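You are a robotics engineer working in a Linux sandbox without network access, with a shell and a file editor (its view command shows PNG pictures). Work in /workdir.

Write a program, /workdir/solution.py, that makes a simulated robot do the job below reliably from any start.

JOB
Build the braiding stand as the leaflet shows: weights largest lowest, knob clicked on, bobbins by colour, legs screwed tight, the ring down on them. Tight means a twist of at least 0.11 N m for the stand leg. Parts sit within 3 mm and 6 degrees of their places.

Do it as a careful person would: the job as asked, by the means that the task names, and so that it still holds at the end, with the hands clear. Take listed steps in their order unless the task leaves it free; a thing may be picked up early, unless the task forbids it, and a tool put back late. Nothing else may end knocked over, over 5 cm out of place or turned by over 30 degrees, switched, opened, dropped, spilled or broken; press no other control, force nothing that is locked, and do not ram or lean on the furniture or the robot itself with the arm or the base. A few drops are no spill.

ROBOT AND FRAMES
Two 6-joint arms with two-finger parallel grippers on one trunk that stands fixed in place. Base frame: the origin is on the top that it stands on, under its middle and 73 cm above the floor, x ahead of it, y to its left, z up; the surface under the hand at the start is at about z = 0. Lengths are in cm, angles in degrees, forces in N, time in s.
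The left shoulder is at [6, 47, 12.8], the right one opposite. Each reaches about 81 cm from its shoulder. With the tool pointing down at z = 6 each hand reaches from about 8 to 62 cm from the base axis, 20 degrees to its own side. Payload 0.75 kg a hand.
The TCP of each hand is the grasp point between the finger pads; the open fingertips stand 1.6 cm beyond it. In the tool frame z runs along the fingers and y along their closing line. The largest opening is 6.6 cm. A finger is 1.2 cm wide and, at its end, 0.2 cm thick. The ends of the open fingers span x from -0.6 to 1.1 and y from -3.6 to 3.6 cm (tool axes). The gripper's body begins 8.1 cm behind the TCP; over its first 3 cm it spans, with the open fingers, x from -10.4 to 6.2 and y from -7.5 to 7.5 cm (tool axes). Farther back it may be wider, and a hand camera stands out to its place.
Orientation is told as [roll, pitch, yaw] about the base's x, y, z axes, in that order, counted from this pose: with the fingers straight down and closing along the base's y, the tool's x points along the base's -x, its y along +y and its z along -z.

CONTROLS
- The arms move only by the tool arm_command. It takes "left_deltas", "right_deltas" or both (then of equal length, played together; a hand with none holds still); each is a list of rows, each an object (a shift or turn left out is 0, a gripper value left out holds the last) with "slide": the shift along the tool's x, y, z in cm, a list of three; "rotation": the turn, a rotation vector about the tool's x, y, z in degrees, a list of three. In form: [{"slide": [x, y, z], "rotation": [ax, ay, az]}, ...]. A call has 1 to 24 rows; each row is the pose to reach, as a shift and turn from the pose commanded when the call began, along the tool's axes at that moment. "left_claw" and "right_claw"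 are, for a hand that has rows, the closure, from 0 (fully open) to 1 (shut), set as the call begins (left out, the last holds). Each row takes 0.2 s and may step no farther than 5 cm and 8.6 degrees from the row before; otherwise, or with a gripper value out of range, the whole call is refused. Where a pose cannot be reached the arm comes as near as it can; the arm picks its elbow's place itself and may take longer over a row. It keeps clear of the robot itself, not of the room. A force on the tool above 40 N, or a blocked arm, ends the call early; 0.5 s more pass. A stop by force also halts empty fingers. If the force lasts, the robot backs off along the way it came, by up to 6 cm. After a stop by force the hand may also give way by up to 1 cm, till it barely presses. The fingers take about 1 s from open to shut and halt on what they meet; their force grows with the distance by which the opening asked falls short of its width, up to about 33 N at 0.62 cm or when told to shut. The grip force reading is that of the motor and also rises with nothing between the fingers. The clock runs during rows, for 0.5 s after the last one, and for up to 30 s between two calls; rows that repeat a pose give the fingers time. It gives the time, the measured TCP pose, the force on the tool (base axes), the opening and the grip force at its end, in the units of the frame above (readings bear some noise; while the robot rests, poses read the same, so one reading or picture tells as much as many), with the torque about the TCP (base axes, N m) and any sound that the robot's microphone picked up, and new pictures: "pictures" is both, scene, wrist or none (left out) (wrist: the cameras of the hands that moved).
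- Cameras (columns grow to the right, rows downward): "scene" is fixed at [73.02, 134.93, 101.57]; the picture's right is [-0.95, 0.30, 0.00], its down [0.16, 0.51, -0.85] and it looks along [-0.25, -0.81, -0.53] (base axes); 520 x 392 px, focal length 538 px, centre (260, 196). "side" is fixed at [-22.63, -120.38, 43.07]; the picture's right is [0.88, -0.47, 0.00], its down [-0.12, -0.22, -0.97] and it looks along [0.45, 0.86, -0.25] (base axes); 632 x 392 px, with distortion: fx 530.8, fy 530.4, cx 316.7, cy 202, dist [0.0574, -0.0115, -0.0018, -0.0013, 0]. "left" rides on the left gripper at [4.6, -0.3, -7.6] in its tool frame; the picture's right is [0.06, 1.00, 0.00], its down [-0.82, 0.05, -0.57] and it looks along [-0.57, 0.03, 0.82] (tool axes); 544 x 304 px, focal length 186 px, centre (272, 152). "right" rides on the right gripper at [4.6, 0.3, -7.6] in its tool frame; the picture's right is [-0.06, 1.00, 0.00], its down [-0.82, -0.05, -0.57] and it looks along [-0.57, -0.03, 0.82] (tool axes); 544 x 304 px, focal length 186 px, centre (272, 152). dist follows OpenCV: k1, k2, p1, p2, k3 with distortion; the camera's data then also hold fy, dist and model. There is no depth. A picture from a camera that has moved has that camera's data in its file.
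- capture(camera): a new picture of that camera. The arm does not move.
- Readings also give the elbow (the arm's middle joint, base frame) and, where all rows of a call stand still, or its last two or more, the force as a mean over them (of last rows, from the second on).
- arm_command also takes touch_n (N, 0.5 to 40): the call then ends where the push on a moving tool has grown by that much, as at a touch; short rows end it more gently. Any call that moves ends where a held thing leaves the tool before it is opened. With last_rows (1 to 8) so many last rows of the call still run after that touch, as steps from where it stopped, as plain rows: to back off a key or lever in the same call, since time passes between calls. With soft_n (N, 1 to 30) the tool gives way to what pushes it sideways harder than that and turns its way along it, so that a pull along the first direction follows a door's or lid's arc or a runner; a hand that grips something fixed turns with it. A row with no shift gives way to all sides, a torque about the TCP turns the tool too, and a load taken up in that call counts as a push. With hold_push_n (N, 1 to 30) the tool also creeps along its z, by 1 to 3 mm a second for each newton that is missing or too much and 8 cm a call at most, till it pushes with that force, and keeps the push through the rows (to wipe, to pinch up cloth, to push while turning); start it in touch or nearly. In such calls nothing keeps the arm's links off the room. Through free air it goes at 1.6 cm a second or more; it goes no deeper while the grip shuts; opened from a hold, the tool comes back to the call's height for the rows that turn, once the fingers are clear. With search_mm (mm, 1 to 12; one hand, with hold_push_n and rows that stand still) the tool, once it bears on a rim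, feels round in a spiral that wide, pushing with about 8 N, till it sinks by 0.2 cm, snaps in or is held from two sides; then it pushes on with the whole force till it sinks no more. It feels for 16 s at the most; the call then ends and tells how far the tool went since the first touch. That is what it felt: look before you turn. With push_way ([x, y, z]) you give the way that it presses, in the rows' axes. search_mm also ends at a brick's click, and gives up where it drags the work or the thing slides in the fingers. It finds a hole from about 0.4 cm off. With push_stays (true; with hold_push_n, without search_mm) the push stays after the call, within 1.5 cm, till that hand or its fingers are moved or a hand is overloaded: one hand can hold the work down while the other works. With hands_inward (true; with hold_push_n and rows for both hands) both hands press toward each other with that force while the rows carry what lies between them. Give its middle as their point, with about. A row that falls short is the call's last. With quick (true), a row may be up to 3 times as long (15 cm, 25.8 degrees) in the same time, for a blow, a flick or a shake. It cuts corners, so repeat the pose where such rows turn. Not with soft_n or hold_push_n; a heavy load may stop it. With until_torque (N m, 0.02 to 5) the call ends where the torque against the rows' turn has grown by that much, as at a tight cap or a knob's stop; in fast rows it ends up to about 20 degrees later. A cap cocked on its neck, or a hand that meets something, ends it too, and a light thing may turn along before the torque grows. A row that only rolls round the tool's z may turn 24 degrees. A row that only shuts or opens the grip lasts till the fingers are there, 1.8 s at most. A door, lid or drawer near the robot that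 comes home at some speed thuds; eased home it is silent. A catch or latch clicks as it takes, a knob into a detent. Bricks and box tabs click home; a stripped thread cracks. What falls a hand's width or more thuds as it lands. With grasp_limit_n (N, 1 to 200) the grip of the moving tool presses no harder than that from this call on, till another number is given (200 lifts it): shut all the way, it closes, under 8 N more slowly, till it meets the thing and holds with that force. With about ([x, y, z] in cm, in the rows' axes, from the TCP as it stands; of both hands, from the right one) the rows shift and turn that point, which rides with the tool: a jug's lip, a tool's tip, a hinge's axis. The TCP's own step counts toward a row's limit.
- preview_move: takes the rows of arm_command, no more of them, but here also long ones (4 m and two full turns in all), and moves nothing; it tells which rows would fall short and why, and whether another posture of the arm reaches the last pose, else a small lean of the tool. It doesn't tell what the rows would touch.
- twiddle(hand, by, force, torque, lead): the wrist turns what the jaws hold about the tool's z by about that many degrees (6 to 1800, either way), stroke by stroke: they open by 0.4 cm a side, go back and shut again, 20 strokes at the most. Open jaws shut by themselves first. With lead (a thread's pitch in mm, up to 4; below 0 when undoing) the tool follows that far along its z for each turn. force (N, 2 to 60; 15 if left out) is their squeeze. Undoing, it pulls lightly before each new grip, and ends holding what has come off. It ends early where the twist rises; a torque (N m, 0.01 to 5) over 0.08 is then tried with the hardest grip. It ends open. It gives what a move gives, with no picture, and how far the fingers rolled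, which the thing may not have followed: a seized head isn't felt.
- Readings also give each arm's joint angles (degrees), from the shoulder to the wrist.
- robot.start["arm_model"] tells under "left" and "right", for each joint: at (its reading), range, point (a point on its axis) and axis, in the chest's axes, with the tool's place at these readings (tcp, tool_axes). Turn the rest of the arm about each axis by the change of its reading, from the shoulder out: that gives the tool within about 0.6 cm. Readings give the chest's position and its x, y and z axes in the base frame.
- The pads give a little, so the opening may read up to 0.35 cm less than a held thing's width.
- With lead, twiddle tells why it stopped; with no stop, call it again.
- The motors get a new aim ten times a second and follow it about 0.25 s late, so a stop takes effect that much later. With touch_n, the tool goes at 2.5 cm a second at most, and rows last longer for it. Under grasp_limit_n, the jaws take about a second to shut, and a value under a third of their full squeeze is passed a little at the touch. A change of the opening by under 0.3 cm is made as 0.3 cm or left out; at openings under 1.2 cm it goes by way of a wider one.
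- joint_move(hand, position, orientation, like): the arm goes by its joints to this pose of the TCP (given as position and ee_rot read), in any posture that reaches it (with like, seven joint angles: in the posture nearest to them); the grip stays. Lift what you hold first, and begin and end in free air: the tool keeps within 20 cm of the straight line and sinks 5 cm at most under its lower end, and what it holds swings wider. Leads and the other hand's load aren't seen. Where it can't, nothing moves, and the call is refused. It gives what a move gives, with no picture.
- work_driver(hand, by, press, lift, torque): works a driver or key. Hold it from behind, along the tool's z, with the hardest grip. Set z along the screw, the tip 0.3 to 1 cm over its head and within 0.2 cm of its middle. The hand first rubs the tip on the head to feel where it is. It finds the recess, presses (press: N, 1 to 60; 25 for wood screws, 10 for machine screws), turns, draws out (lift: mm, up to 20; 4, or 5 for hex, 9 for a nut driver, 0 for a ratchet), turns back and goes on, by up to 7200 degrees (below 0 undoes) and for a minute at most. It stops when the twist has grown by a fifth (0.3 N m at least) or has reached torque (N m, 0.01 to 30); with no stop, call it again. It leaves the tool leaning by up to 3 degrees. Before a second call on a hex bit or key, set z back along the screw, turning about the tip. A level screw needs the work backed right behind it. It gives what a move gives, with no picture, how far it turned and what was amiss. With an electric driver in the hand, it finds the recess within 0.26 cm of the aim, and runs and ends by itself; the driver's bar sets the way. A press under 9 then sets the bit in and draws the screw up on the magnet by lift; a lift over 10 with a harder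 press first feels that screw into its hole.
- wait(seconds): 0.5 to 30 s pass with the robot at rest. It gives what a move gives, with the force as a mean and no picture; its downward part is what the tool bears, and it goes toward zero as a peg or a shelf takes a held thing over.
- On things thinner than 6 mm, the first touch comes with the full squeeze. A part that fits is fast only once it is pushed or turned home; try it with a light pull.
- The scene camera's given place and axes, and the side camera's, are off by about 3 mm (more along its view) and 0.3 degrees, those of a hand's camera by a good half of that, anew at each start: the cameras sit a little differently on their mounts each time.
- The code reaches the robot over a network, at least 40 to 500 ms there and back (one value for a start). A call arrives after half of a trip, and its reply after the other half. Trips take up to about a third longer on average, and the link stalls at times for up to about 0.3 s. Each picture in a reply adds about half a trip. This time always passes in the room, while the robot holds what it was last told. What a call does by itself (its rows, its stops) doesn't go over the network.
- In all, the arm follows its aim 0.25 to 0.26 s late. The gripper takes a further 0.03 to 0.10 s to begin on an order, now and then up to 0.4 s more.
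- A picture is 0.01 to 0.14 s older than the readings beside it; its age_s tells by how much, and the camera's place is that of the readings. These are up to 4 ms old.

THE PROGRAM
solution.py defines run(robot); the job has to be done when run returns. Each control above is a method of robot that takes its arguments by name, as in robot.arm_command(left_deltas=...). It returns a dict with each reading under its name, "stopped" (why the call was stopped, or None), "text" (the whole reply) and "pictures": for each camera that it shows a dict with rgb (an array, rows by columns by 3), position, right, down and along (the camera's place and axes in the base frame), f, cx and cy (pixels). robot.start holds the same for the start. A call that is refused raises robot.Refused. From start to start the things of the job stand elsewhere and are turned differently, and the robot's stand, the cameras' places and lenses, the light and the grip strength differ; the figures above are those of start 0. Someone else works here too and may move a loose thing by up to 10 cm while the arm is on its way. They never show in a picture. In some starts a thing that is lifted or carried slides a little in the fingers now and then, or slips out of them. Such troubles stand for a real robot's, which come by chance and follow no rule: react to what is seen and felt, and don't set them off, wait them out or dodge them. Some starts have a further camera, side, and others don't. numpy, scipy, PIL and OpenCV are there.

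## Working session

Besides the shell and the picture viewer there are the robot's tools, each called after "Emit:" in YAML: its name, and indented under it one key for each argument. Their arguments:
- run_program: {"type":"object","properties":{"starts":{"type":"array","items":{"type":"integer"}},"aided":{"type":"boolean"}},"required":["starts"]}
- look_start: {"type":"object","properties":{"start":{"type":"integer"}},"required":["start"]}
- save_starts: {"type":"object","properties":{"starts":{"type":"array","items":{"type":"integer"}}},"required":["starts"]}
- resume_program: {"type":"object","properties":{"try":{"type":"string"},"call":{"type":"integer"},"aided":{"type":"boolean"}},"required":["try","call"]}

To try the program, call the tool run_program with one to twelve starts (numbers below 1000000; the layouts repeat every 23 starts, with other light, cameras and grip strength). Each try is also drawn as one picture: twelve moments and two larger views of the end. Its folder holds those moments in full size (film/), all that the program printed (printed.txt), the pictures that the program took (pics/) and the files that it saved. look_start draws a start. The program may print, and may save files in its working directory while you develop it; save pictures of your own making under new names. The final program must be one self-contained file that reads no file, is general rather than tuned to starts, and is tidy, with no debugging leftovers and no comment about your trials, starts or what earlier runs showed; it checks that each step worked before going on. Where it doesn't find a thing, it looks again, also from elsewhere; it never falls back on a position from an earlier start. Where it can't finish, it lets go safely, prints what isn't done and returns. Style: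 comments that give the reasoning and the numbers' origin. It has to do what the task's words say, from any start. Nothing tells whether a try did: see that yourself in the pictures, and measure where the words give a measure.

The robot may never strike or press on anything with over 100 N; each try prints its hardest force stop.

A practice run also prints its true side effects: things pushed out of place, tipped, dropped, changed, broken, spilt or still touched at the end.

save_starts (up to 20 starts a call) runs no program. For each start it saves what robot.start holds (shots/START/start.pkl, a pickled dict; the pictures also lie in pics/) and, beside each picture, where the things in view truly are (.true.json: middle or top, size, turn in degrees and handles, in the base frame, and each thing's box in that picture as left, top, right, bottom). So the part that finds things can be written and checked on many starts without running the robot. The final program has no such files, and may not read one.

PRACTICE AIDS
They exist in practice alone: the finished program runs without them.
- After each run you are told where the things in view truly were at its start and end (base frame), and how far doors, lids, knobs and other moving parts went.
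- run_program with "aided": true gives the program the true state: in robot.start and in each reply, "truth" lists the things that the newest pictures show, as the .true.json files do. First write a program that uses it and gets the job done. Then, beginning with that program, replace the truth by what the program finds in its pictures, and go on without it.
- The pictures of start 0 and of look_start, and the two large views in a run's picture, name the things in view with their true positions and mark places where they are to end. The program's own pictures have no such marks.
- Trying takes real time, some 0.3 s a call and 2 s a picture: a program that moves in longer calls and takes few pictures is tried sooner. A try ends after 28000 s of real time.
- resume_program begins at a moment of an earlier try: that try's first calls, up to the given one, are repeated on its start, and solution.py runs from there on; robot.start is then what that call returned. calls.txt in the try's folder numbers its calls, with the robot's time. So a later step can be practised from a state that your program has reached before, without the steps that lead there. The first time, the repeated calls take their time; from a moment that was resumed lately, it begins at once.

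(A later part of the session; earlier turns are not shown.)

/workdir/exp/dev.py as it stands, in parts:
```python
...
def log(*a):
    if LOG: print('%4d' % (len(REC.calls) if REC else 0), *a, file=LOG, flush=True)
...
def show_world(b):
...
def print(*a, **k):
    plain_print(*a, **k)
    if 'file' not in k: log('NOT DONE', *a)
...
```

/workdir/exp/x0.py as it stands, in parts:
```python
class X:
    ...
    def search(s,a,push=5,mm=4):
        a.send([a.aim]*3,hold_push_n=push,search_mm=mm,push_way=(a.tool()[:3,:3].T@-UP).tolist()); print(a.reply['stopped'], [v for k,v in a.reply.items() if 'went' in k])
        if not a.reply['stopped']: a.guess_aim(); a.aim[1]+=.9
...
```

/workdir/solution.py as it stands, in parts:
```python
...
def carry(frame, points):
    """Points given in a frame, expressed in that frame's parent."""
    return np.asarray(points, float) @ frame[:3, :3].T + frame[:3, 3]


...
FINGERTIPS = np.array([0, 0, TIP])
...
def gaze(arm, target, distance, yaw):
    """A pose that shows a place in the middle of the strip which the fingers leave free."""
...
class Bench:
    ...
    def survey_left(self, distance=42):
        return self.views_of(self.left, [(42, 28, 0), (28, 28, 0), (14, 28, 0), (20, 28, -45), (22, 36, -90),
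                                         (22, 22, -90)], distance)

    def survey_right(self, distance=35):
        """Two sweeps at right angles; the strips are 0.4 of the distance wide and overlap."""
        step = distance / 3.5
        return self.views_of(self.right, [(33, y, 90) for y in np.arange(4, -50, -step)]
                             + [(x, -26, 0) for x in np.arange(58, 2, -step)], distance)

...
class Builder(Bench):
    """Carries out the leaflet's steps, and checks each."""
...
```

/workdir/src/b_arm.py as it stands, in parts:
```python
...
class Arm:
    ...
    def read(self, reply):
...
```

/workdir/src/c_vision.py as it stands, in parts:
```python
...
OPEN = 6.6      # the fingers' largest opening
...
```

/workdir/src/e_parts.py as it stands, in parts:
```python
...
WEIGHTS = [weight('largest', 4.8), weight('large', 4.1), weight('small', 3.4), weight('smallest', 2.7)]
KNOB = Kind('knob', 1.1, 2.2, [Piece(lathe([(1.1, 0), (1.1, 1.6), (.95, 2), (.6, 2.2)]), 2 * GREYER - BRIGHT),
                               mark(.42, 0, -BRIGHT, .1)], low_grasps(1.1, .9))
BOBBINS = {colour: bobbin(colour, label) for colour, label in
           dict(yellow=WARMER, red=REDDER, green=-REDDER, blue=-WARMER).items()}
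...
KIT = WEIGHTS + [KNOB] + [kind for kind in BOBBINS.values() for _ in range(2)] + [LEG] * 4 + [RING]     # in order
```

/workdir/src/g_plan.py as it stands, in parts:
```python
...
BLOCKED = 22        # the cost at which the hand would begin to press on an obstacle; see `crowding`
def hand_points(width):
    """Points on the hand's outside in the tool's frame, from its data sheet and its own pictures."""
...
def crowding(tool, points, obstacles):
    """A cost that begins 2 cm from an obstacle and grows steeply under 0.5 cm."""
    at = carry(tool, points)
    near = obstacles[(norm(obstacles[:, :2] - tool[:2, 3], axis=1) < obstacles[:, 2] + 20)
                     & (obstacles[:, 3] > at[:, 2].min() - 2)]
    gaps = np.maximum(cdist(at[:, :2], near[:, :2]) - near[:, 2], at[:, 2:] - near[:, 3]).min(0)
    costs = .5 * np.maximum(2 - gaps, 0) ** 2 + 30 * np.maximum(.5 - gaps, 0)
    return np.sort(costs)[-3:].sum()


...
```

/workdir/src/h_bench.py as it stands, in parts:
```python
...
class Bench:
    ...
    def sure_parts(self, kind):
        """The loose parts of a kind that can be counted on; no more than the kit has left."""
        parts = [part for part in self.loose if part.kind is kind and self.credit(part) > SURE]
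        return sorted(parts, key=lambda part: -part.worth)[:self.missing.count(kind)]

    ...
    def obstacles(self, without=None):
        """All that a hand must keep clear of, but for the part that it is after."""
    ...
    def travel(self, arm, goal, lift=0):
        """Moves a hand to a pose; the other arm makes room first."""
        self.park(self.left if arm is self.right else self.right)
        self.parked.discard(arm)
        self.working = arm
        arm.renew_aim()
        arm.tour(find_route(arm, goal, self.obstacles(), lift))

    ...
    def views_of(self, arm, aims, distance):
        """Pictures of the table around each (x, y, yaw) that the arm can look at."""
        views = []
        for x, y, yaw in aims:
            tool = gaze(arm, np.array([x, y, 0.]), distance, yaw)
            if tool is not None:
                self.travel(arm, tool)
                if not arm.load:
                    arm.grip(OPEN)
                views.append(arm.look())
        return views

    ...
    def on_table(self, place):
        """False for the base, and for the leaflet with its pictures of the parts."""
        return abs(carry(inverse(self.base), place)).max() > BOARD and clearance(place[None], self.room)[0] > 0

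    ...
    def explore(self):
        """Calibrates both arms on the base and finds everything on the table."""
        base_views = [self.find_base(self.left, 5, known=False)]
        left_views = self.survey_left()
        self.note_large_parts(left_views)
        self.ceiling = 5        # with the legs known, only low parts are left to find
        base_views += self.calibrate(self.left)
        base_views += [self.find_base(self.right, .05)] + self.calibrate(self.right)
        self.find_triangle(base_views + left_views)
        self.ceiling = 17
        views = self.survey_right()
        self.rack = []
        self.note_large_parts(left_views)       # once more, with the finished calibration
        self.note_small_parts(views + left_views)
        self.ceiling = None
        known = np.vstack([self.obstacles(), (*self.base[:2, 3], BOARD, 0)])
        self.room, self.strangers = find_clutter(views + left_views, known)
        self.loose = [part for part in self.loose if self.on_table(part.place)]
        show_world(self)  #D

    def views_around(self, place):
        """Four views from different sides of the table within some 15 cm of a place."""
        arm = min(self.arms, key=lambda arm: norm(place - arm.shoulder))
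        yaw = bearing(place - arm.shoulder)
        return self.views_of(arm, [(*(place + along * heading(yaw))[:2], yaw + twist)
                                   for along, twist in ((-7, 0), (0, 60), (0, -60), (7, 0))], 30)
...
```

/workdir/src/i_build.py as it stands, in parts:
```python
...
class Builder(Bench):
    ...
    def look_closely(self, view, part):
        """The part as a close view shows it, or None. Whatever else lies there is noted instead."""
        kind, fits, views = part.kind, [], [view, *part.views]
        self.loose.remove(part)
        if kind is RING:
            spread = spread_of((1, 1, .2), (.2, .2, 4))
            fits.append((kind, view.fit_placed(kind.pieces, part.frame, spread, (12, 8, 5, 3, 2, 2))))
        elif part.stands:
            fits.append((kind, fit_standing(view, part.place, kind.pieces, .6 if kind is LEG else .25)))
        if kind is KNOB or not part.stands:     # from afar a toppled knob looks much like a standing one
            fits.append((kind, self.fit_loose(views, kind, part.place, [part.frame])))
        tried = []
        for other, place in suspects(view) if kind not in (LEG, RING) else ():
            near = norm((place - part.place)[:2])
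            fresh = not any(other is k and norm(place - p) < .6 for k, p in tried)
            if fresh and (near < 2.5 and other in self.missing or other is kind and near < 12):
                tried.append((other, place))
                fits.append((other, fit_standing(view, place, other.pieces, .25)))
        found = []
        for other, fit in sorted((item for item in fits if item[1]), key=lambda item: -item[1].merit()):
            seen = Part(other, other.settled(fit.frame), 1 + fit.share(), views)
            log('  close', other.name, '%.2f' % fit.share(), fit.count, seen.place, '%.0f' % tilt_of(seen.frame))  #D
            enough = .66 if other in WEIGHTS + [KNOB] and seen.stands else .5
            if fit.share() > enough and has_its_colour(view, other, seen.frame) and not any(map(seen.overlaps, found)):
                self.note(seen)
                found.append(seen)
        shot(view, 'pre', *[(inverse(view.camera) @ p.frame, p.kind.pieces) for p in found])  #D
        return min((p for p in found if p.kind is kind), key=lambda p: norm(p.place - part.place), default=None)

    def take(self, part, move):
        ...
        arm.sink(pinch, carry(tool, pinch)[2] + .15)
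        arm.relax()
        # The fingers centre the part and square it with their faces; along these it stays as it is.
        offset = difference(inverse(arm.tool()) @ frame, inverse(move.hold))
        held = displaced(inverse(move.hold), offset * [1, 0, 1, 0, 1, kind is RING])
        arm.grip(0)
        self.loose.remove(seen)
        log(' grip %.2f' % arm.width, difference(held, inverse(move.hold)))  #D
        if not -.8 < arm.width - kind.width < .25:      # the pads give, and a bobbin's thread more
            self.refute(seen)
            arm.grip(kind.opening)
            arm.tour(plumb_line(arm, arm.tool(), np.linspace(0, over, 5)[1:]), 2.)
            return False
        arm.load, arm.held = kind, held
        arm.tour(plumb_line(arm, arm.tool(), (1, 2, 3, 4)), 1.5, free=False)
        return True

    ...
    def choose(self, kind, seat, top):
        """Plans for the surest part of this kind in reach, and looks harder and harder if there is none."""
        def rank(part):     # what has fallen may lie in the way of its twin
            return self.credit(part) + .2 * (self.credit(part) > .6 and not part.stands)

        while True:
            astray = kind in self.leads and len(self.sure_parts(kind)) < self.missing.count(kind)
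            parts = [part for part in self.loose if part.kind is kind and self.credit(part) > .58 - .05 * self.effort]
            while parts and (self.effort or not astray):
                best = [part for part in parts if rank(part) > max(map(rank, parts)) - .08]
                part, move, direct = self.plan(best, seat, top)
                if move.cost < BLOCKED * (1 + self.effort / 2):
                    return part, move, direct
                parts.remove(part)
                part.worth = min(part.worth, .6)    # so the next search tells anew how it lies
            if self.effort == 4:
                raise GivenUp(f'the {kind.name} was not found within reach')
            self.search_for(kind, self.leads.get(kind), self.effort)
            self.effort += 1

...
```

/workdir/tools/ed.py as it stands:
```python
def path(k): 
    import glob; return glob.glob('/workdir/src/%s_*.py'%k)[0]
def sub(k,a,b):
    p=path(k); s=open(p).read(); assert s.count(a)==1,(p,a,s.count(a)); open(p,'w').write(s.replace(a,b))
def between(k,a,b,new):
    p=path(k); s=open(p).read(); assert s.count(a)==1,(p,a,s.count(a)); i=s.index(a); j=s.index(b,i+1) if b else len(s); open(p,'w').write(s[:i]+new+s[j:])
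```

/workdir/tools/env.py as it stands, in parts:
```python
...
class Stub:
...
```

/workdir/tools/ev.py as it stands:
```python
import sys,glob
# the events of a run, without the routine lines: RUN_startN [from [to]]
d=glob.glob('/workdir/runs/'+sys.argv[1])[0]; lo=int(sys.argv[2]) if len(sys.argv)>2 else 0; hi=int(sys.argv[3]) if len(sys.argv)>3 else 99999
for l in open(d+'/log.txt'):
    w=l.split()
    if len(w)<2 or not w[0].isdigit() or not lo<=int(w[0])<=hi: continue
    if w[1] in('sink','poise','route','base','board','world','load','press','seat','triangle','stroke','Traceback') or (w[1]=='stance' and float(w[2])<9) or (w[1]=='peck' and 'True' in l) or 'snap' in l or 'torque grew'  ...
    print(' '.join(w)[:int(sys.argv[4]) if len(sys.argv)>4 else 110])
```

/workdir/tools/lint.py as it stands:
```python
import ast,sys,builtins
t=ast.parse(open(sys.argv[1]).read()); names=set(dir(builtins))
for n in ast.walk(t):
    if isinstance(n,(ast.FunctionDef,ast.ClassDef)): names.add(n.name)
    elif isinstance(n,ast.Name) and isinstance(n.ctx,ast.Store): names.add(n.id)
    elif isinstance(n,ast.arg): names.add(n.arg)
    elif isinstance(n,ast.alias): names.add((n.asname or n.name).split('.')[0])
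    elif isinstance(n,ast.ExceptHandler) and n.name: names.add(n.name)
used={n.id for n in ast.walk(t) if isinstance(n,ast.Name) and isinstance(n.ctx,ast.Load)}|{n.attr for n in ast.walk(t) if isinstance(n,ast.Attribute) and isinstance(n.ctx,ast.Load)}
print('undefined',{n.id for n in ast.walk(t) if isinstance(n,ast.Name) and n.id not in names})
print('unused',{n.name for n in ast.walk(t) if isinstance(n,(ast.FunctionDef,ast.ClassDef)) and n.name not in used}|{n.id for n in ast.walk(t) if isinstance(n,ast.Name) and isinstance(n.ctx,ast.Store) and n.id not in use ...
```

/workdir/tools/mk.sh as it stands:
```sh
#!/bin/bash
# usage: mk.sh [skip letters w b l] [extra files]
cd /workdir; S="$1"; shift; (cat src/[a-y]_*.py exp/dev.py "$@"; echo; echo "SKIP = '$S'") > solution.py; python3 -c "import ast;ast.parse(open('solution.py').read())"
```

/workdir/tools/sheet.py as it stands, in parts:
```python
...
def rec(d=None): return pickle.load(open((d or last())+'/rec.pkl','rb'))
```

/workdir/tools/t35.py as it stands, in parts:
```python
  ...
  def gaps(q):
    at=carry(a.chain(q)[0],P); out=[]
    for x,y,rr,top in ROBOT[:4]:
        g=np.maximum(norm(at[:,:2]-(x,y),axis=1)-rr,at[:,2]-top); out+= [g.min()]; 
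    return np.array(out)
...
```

View /workdir/view/a.png

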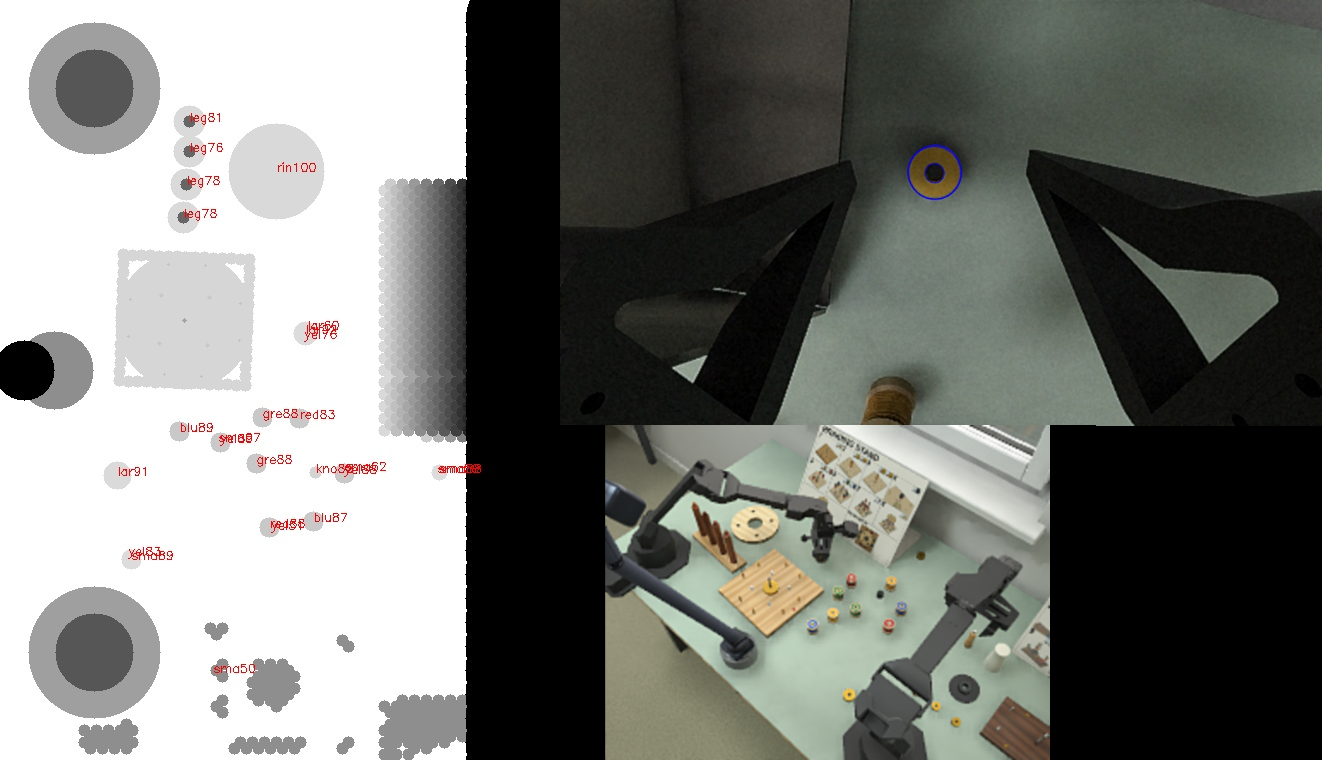

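```bash
cd /workdir && python3 - <<'EOF'
exec(open('tools/ed.py').read())
sub('g',"""    costs = .5 * np.maximum(2 - gaps, 0) ** 2 + 30 * np.maximum(.5 - gaps, 0)
    return np.sort(costs)[-3:].sum()
""","""    return .5 * (np.maximum(2 - np.sort(gaps)[:3], 0) ** 2).sum() + 30 * max(.5 - gaps.min(initial=1), 0)
""")
sub('i',"""                if move.cost < BLOCKED * (1 + self.effort / 2):""","""                if move.cost < BLOCKED * (1 + part.stands + self.effort / 3):       # the obstacles are drawn large""")
EOF
grep -n "gaps = " src/g_plan.py; for d in runs/030* runs/029* runs/028*; do awk -v d=${d:5} '/INSTALL/{k=$3" "$4} $2=="move"{m=($3=="inf")?999:$3; r=($5=="inf")?999:$5; c=(m<r)?m:r; if(c>8 && $NF==0) print d,k,$0}' $d/log.txt; done | cut -c1-120 | head -40;  for d in runs/030*; do awk -v d=${d:5} '/INSTALL|TIGHTEN/{k=$3" "$4} $2=="route" && $3>15{printf "%s %s %s %s; ", d,k,$1,$3}' $d/log.txt; done
```

```text
29:    gaps = np.maximum(cdist(at[:, :2], near[:, :2]) - near[:, 2], at[:, 2:] - near[:, 3]).min(0)
030_start69 large weight   96  move 10.7 relay 13.7 [ 58.04 -26.89  -0.05] 0
030_start74 smallest weight  155  move 55.6 relay 59.0 [ 63.27 -17.11  -0.01] 0
030_start74 smallest weight  173  move 55.6 relay 59.0 [ 63.27 -17.11  -0.01] 0
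030_start74 smallest weight  220  move 63.9 relay 67.3 [ 63.59 -16.95   0.04] 0
030_start74 smallest weight  277  move 54.7 relay 58.1 [ 63.48 -17.19   0.  ] 0
029_start12 smallest weight  174  move 9.6 relay 12.7 [ 24.79 -66.44  -0.05] 0
029_start12 smallest weight  235  move 17.3 relay 20.6 [ 37.89 -13.88   0.01] 0
028_start9 red bobbin  327  move 37.9 relay 41.5 [ 10.21 -34.65  -0.04] 0
028_start9 red bobbin  339  move 37.9 relay 41.5 [ 10.21 -34.65  -0.04] 0
028_start9 red bobbin  375  move 54.3 relay 57.3 [ 10.24 -34.92   0.12] 0
028_start9 red bobbin  422  move 54.3 relay 57.3 [ 10.24 -34.92   0.12] 0
028_start9 red bobbin  431  move 71.5 relay 75.4 [ 10.33 -34.79   0.34] 0
028_start9 red bobbin  488  move 71.5 relay 75.4 [ 10.33 -34.79   0.34] 0
028_start9 red bobbin  488  move 22.3 relay 26.9 [ 9.86 26.2   0.02] 0
028_start9 red bobbin  491  move 71.5 relay 75.4 [ 10.33 -34.79   0.34] 0
030_start69  40 534.4; 030_start69 ring [ 949 19.3; 030_start69 ring [ 952 28.7; 030_start69 ring [ 966 205.6; 030_start69 ring [ 969 206.9; 030_start70  40 555.0; 030_start70 ring [ 913 33.5; 030_start70 ring [ 916 79.0; 030_start70 ring [ 918 18.7; 030_start70 ring [ 930 34.2; 030_start70 ring [ 933 58.3; 030_start71  40 555.1; 030_start71 ring [ 951 24.0; 030_start71 ring [ 954 44.8; 030_start71 ring [ 968 21.9; 030_start71 ring [ 971 30.9; 030_start72  40 548.2; 030_start72 ring [ 991 38.3; 030_start72 ring [ 994 46.0; 030_start73  40 573.0; 030_start73 ring [ 962 30.9; 030_start73 ring [ 965 43.1; 030_start73 ring [ 979 454.5; 030_start73 ring [ 982 369.8; 030_start74  42 535.8; 030_start74 smallest weight 277 16.2; 030_start74 smallest weight 290 23.7; 030_start74 ring [ 1115 15.8; 030_start74 ring [ 1118 22.3; 030_start75  40 547.3; 030_start75 small weight 122 19.0; 030_start75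 small weight 124 32.1; 030_start75 ring [ 950 34.2; 030_start75 ring [ 953 58.0; 030_start75 ring [ 967 20.4; 030_start75 ring [ 970 33.7; 030_start76  40 558.6; 030_start76 ring [ 955 22.4; 030_start76 ring [ 969 33.6; 030_start76 ring [ 972 57.2; 030_start77  40 538.5; 030_start77 ring [ 1020 34.3; 030_start77 ring [ 1023 27.8; 030_start77 ring [ 1037 20.0; 030_start77 ring [ 1040 43.1; 030_start78  40 552.1; 030_start78 ring [ 930 17.6; 030_start78 ring [ 933 42.9; 030_start79  40 586.7; 030_start79 ring [ 1046 20.5; 030_start80  40 575.0; 030_start80 ring [ 943 38.3; 030_start80 ring [ 945 30.2; 030_start80 ring [ 957 30.5; 030_start80 ring [ 960 47.2; 
```

```bash
cd /workdir && python3 tools/ev.py 029_start12 155 295 130; grep world runs/029_start12/log.txt | head -4 | sed "s/('leg'[^)]*), //g; s/('[a-z]* bobbin'[^)]*),\? \?//g" | cut -c1-700
```

```text
155 INSTALL smallest weight [0. 0. 5.8]
155 move 3.0 relay 3.0 [ 42.75 -18.09 0.01] 0
155 right lean 0 [ 38.48 30.16 87.25 -0.97 63.67 -25.6 ] [60.15 41.11 56.05 -0.97 83.9 -6.72]
158 close smallest weight 0.97 149 [ 42.75 -18.06 0.23] 0
158 close smallest weight 0.97 149 [ 42.75 -18.06 0.23] 0
158 close yellow bobbin 0.19 71 [ 42.17 -18.52 -0.11] 0
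166 grip 2.55 [-0.13 0. -0.14 -0. -0.36 -0. ]
168 ** stopped: stopped in row 6 (right hand): the held thing left the tool; the commanded pose is now the measured one heard: Non
168 FAILURE the right arm was stopped: stopped in row 6 (right hand): the held thing left the tool; the commanded pose is now the 
174 move 9.6 relay 12.7 [ 24.79 -66.44 -0.05] 0
174 right lean 20 [-60.67 -2.83 140.92 29.51 42.11 77.11] [52.51 38.86 62.33 19.45 79. 86.54]
178 close smallest weight 0.45 49 [ 24.21 -59.67 0.09] 0
178 close smallest weight 0.28 41 [ 23.91 -65.81 0.08] 0
178 close smallest weight 0.26 38 [ 24.5 -66.69 -0.09] 0
178 close yellow bobbin 0.17 53 [ 23.75 -65.98 -0.1 ] 0
178 close smallest weight 0.22 29 [ 24.07 -57.89 -0.01] 0
178 close smallest weight 0.19 23 [ 24.88 -60.18 0.03] 0
178 close smallest weight 0.15 23 [ 25.53 -65.02 0. ] 0
178 close smallest weight 0.15 23 [ 25.82 -61.24 0. ] 0
178 close smallest weight 0.15 22 [ 25.79 -66.31 -0. ] 0
178 close yellow bobbin 0.11 37 [ 25.11 -64.63 0.11] 0
178 close smallest weight 0.13 19 [ 23.35 -64.11 -0.01] 0
178 close yellow bobbin 0.10 33 [ 25.85 -66.38 0. ] 0
178 close yellow bobbin 0.10 30 [ 23.74 -64.76 0.03] 0
178 close yellow bobbin 0.09 31 [ 25.88 -65.52 -0.01] 0
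178 close smallest weight 0.09 14 [ 24.58 -64.18 0. ] 0
188 stray [ 24.4 -59.57 -0.13] 0.71 193 0
188 stray [ 24.27 -65.82 -0.13] 0.78 228 1
188 move 5.0 relay 5.0 [ 24.4 -59.57 -0.13] 0
188 right lean 0 [-34.02 -8.35 144.22 -0.97 45.22 98.89] [60.17 41. 56.25 -0.97 83.81 -6.57]
191 close smallest weight 0.62 92 [ 24.28 -59.65 -0.06] 0
191 close smallest weight 0.30 46 [ 24.53 -59.69 -0.04] 0
191 close smallest weight 0.30 43 [ 23.81 -60. -0.04] 0
191 close yellow bobbin 0.17 64 [ 24.45 -59.23 0.04] 0
191 close smallest weight 0.21 32 [ 24.02 -59.45 -0.04] 0
191 close yellow bobbin 0.12 46 [ 25.05 -58.41 -0. ] 0
191 close yellow bobbin 0.12 42 [ 23.94 -60.15 -0.04] 0
191 close smallest weight 0.15 24 [ 25.47 -58.66 0. ] 0
191 close smallest weight 0.13 21 [ 24.66 -58.12 -0. ] 0
191 close yellow bobbin 0.10 35 [ 25.87 -60.44 0.03] 0
191 close yellow bobbin 0.09 35 [ 25.58 -59.39 -0.09] 0
191 close smallest weight 0.12 18 [ 22.79 -58.73 0.02] 0
191 close yellow bobbin 0.09 33 [ 23.72 -57.99 -0.04] 0
191 close smallest weight 0.12 19 [ 25.66 -58.98 0.01] 0
191 close yellow bobbin 0.09 33 [ 26.21 -58.19 0.03] 0
191 close yellow bobbin 0.08 31 [ 26.61 -58.53 0.01] 0
191 close yellow bobbin 0.07 29 [ 25.23 -57.76 -0.12] 0
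235 move 17.3 relay 20.6 [ 37.89 -13.88 0.01] 0
235 right lean 8 [ 48.05 33.43 81.74 -4.82 73.04 150.4 ] [60.01 34.17 68.71 -0.53 70.21 -6.86]
237 close smallest weight 0.92 150 [ 37.85 -13.92 0.14] 0
237 close smallest weight 0.92 146 [ 37.85 -13.96 0.08] 0
245 grip 2.60 [ 0.06 0. 0.07 -0. 0.16 -0. ]
247 ** stopped: stopped in row 13 (right hand): the held thing left the tool; the commanded pose is now the measured one heard: No
247 FAILURE the right arm was stopped: stopped in row 13 (right hand): the held thing left the tool; the commanded pose is now the
263 stray [ 37.35 -16.16 0.15] 0.95 238 0
263 stray [ 53.71 -13.18 0.23] 0.65 126 5
263 stray [25.05 16.58 -0. ] 0.65 122 90
263 stray [22.12 17.37 0.03] 0.57 86 89
263 stray [ 43.14 -10.59 2.12] 0.64 84 91
263 stray [ 43.14 -10.59 2.11] 0.64 84 91
263 move 4.2 relay 4.2 [ 37.35 -16.16 0.15] 0
263 right lean 0 [44.83 25.39 95.18 -0.97 60.49 37.31] [60.2 40.93 56.37 -0.97 83.76 -6.56]
265 close smallest weight 0.84 132 [ 37.2 -16.21 0.33] 0
265 close smallest weight 0.83 130 [ 37.22 -16.21 0.28] 0
265 close smallest weight 0.38 58 [ 37.6 -15.4 0. ] 0
265 close smallest weight 0.31 48 [ 37.33 -16.38 -0.04] 0
265 close smallest weight 0.31 47 [ 36.96 -15.48 -0.11] 0
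265 close yellow bobbin 0.21 77 [ 36.04 -15.92 -0.11] 0
265 close yellow bobbin 0.17 63 [ 36.93 -16.13 0.02] 0
265 close yellow bobbin 0.16 59 [ 36.45 -16.74 -0.06] 0
265 close smallest weight 0.19 28 [ 37.73 -16. -0.05] 0
265 close yellow bobbin 0.13 50 [ 35.7 -17.66 -0.04] 0
265 close smallest weight 0.16 28 [ 33.53 -22.96 -0. ] 0
265 close smallest weight 0.15 25 [ 36.25 -17.67 -0.01] 0
273 grip 2.60 [-0.08 0. -0.11 0. -0.01 0. ]
289 INSTALL knob [0. 0. 7.]
289 move 1.8 relay 1.8 [ 58.13 -27.89 0. ] 0
289 right lean 0 [20.41 47.94 54.4 -0.96 78.71 91.31] [60.14 40.72 54.22 -0.96 86.1 -6.75]
293 close knob 0.91 104 [ 57.77 -27.97 -0.05] 0
293 close knob 0.86 51 [ 57.77 -27.96 -0.02] 0
293 close knob 0.86 51 [ 57.77 -27.96 -0.02] 0
  64 world [('ring', [41.1, 28.1, 0.3], 1.0), ('largest weight', [7.6, -17.4, 0.1], 0.93), ('large weight', [23.8, -22.6, 0.1], 0.91), ('smallest weight', [42.8, -18.1, 0.0], 0.91), ('small weight', [43.2, -43.2, 0.1], 0.87), ('knob', [57.8, -27.9, 0.0], 0.83), ('smallest weight', [24.8, -66.4, -0.1], 0.77), ('small weight', [31.6, -24.4, -0.0], 0.69), ('smallest weight', [24.7, -60.2, -0.1], 0.6), ('knob', [34.4, -52.5, 0.0], 0.58), ('large weight', [43.2, -43.1, -0.0], 0.55)]
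 188 world [('ring', [41.1, 28.1, 0.3], 1.0), ('knob', [57.8, -27.9, 0.0], 0.83), ('large weight', [34.9, -24.1, 0.1], 1.78), ('smallest weight', [24.4, -59.6, -0.1], 0.71)]
 235 world [('ring', [41.1, 28.1, 0.3], 1.0), ('knob', [57.8, -27.9, 0.0], 0.84), ('smallest weight', [37.9, -13.9, 0.0], 0.77), ('small weight', [31.7, -24.2, -0.0], 0.69), ('smallest weight', [24.4, -66.1, -0.0], 0.68), ('smallest weight', [25.0, -60.2, -0.1], 0.63)]
 263 world [('ring', [41.1, 28.1, 0.3], 1.0), ('smallest weight', [24.4, -66.1, -0.0], 0.68), ('smallest weight', [25.0, -60.2, -0.1], 0.63), ('knob', [58.1, -27.9, 0.0], 0.86), ('small weight', [32.0, -25.7, -0.0], 0.57), ('smallest weight', [37.3, -16.2, 0.1], 0.95)]
```

```bash
cd /workdir && python3 - <<'EOF'
import glob,re,numpy as np
W={};CL={}
for d in sorted(glob.glob('/workdir/runs/02[5689]_*')+glob.glob('/workdir/runs/030_*')):
    L=open(d+'/log.txt').read().split('\n'); kind=None; close=[]; first=True
    for l in L:
        w=l.split()
        if len(w)<2 or not w[0].isdigit(): continue
        if w[1]=='INSTALL': kind=w[2] if w[2] in('knob','leg','ring','smallest','small','large','largest') else 'bobbin'
        if w[1]=='world' and first:
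            first=False; P=eval(l.split('world ')[1]); s=''
            for k in('knob','smallest weight'):
                c=sorted([(p[2],p[1][1]) for p in P if p[0]==k],reverse=True)
                if len(c)!=1 and (not c or c[0][0]-c[1][0]<.22): s+=' %s %s'%(k,c[:3])
            if s: print(d[-11:],s)
        if w[1]=='close':
            m=re.search(r'close ([a-z ]+) ([\d.]+)',l)
            if m: close.append((int(w[0]),m[1],float(m[2]),w[-1]))
        if w[1]=='grip' and close:
            W.setdefault(kind,[]).append(float(w[2]))
            c=[x for x in close if x[0]==close[-1][0] and (kind in x[1].split()) and x[3]=='0']
            if c: CL.setdefault(kind,[]).append(max(x[2] for x in c))
            close=[]
for k in W: print(k,len(W[k]),'width',np.percentile(W[k],[0,5,50,100]).round(2),'close',np.percentile(CL[k],[0,3,10,50]).round(2))
EOF
```

```text
025_start53  smallest weight [(0.76, -27.0), (0.73, -60.2)]
025_start61  smallest weight [(0.85, -48.1), (0.75, -66.0)]
028_start20  smallest weight [(0.9, -36.4), (0.75, -60.0)]
029_start12  smallest weight [(0.91, -18.1), (0.77, -66.4), (0.6, -60.2)]
030_start72  smallest weight [(0.84, -44.7), (0.66, -60.2), (0.57, -54.0)]
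030_start73  smallest weight [(0.82, -27.5), (0.72, -61.4)]
largest 39 width [4.58 4.59 4.64 4.75] close [0.84 0.85 0.86 0.93]
large 39 width [3.89 3.91 3.94 4.03] close [0.88 0.9  0.9  0.96]
small 38 width [3.21 3.22 3.26 3.33] close [0.87 0.88 0.9  0.95]
smallest 40 width [2.5  2.52 2.57 2.61] close [0.84 0.87 0.89 0.95]
knob 41 width [1.99 2.01 2.06 2.11] close [0.6  0.6  0.79 0.96]
bobbin 276 width [2.75 2.78 2.95 3.54] close [0.28 0.77 0.82 0.91]
leg 80 width [2.03 2.05 2.06 2.09] close [0.51 0.57 0.73 0.85]Traceback (most recent call last):
  File "<stdin>", line 23, in <module>
KeyError: 'ring'
```

```bash
cd /workdir && for d in runs/025*; do awk '/INSTALL/{k=$3} k=="ring"&&$2=="grip"{printf "%s ", $3}' $d/log.txt; done; python3 - <<'EOF'
exec(open('tools/ed.py').read())
sub('i',"""            enough = .66 if other in WEIGHTS + [KNOB] and seen.stands else .5
""","""            # The other kit's spacers share up to 0.62 with a weight, its knob as much with this one.
            enough = .75 if other in WEIGHTS and seen.stands else .66 if other is KNOB and seen.stands else .5
""".replace("# The other kit's spacers share up to 0.62 with a weight, its knob as much with this one.","# Weights and knob have look-alikes in the other kit, so they must fit better."))
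sub('i',"""        if not -.8 < arm.width - kind.width < .25:      # the pads give, and a bobbin's thread more
""","""        give = .8 if kind in BOBBINS.values() else .45      # the pads give by 0.35 cm, and so does thread
        if not -give < arm.width - kind.width < .25:
""")
sub('h',"""        self.loose = [part for part in self.loose if self.on_table(part.place)]
        show_world(self)  #D
""","""        self.loose = [part for part in self.loose if self.on_table(part.place)]
        # What resembles a part of which enough were found is something else, also when one goes astray.
        for kind in set(KIT):
            sure = self.sure_parts(kind)
            if len(sure) == KIT.count(kind):
                self.refuted += [part for part in self.loose if part.kind is kind and not any(map(part.repeats, sure))]
        show_world(self)  #D
""")
sub('h',"""            if tool is not None:
                self.travel(arm, tool)
""","""            if tool is not None and crowding(tool, hand_points(OPEN), self.obstacles()) < BLOCKED / 2:
                self.travel(arm, tool)
""")
EOF
sed -n '/def refute/,/def credit/p' src/h_bench.py
```

```text
5.46 5.48 5.55 5.48 5.49 5.48 5.53 5.45     def refute(self, part):
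        self.refuted.append(part)
        self.leads[part.kind] = part.place

    def refutations(self, part):
        return sum(other.kind is part.kind and norm(other.place - part.place) < 1 for other in self.refuted)

    def credit(self, part):
```

```bash
cd /workdir && cat > tools/t48.py <<'EOF'
exec(open('/workdir/tools/env.py').read())
r=rec('runs/030_start74'); B=Builder(Stub(r['start']))
def vo(arm,aims,distance):
    out=[]
    for x,y,yaw in aims:
        t=gaze(arm,np.array([x,y,0.]),distance,yaw)
        out.append(None if t is None else (round(carry(t,FINGERTIPS)[2]),round(carry(t,hand_points(OPEN))[:,0].max()),round(crowding(t,hand_points(OPEN),B.obstacles()))))
    print(out)
B.views_of=vo; B.survey_left(); B.survey_right(); B.survey_right(26)
EOF
python3 tools/t48.py; tools/mk.sh '' && python3 tools/lint.py solution.py
```

```text
[(32, 51, 0), (32, 37, 0), (32, 23, 0), (32, 28, 0), (32, 30, 0), (32, 30, 0)]
[(25, 41, 0), (25, 41, 0), (25, 41, 0), (25, 41, 0), (25, 41, 0), (25, 41, 0), (25, 62, 0), (25, 58, 0), (25, 48, 0), (25, 38, 0), (25, 28, 0), (25, 18, 0)]
[(16, 41, 43), (16, 41, 34), (16, 41, 34), (16, 41, 34), (16, 41, 34), (16, 41, 34), (16, 41, 34), (16, 41, 34), (16, 67, 36), (16, 62, 34), (16, 55, 34), (16, 47, 34), (16, 40, 34), (16, 32, 34), (16, 25, 34), (16, 18, 34)]
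undefined set()
unused {'_', '__getattr__'}
```

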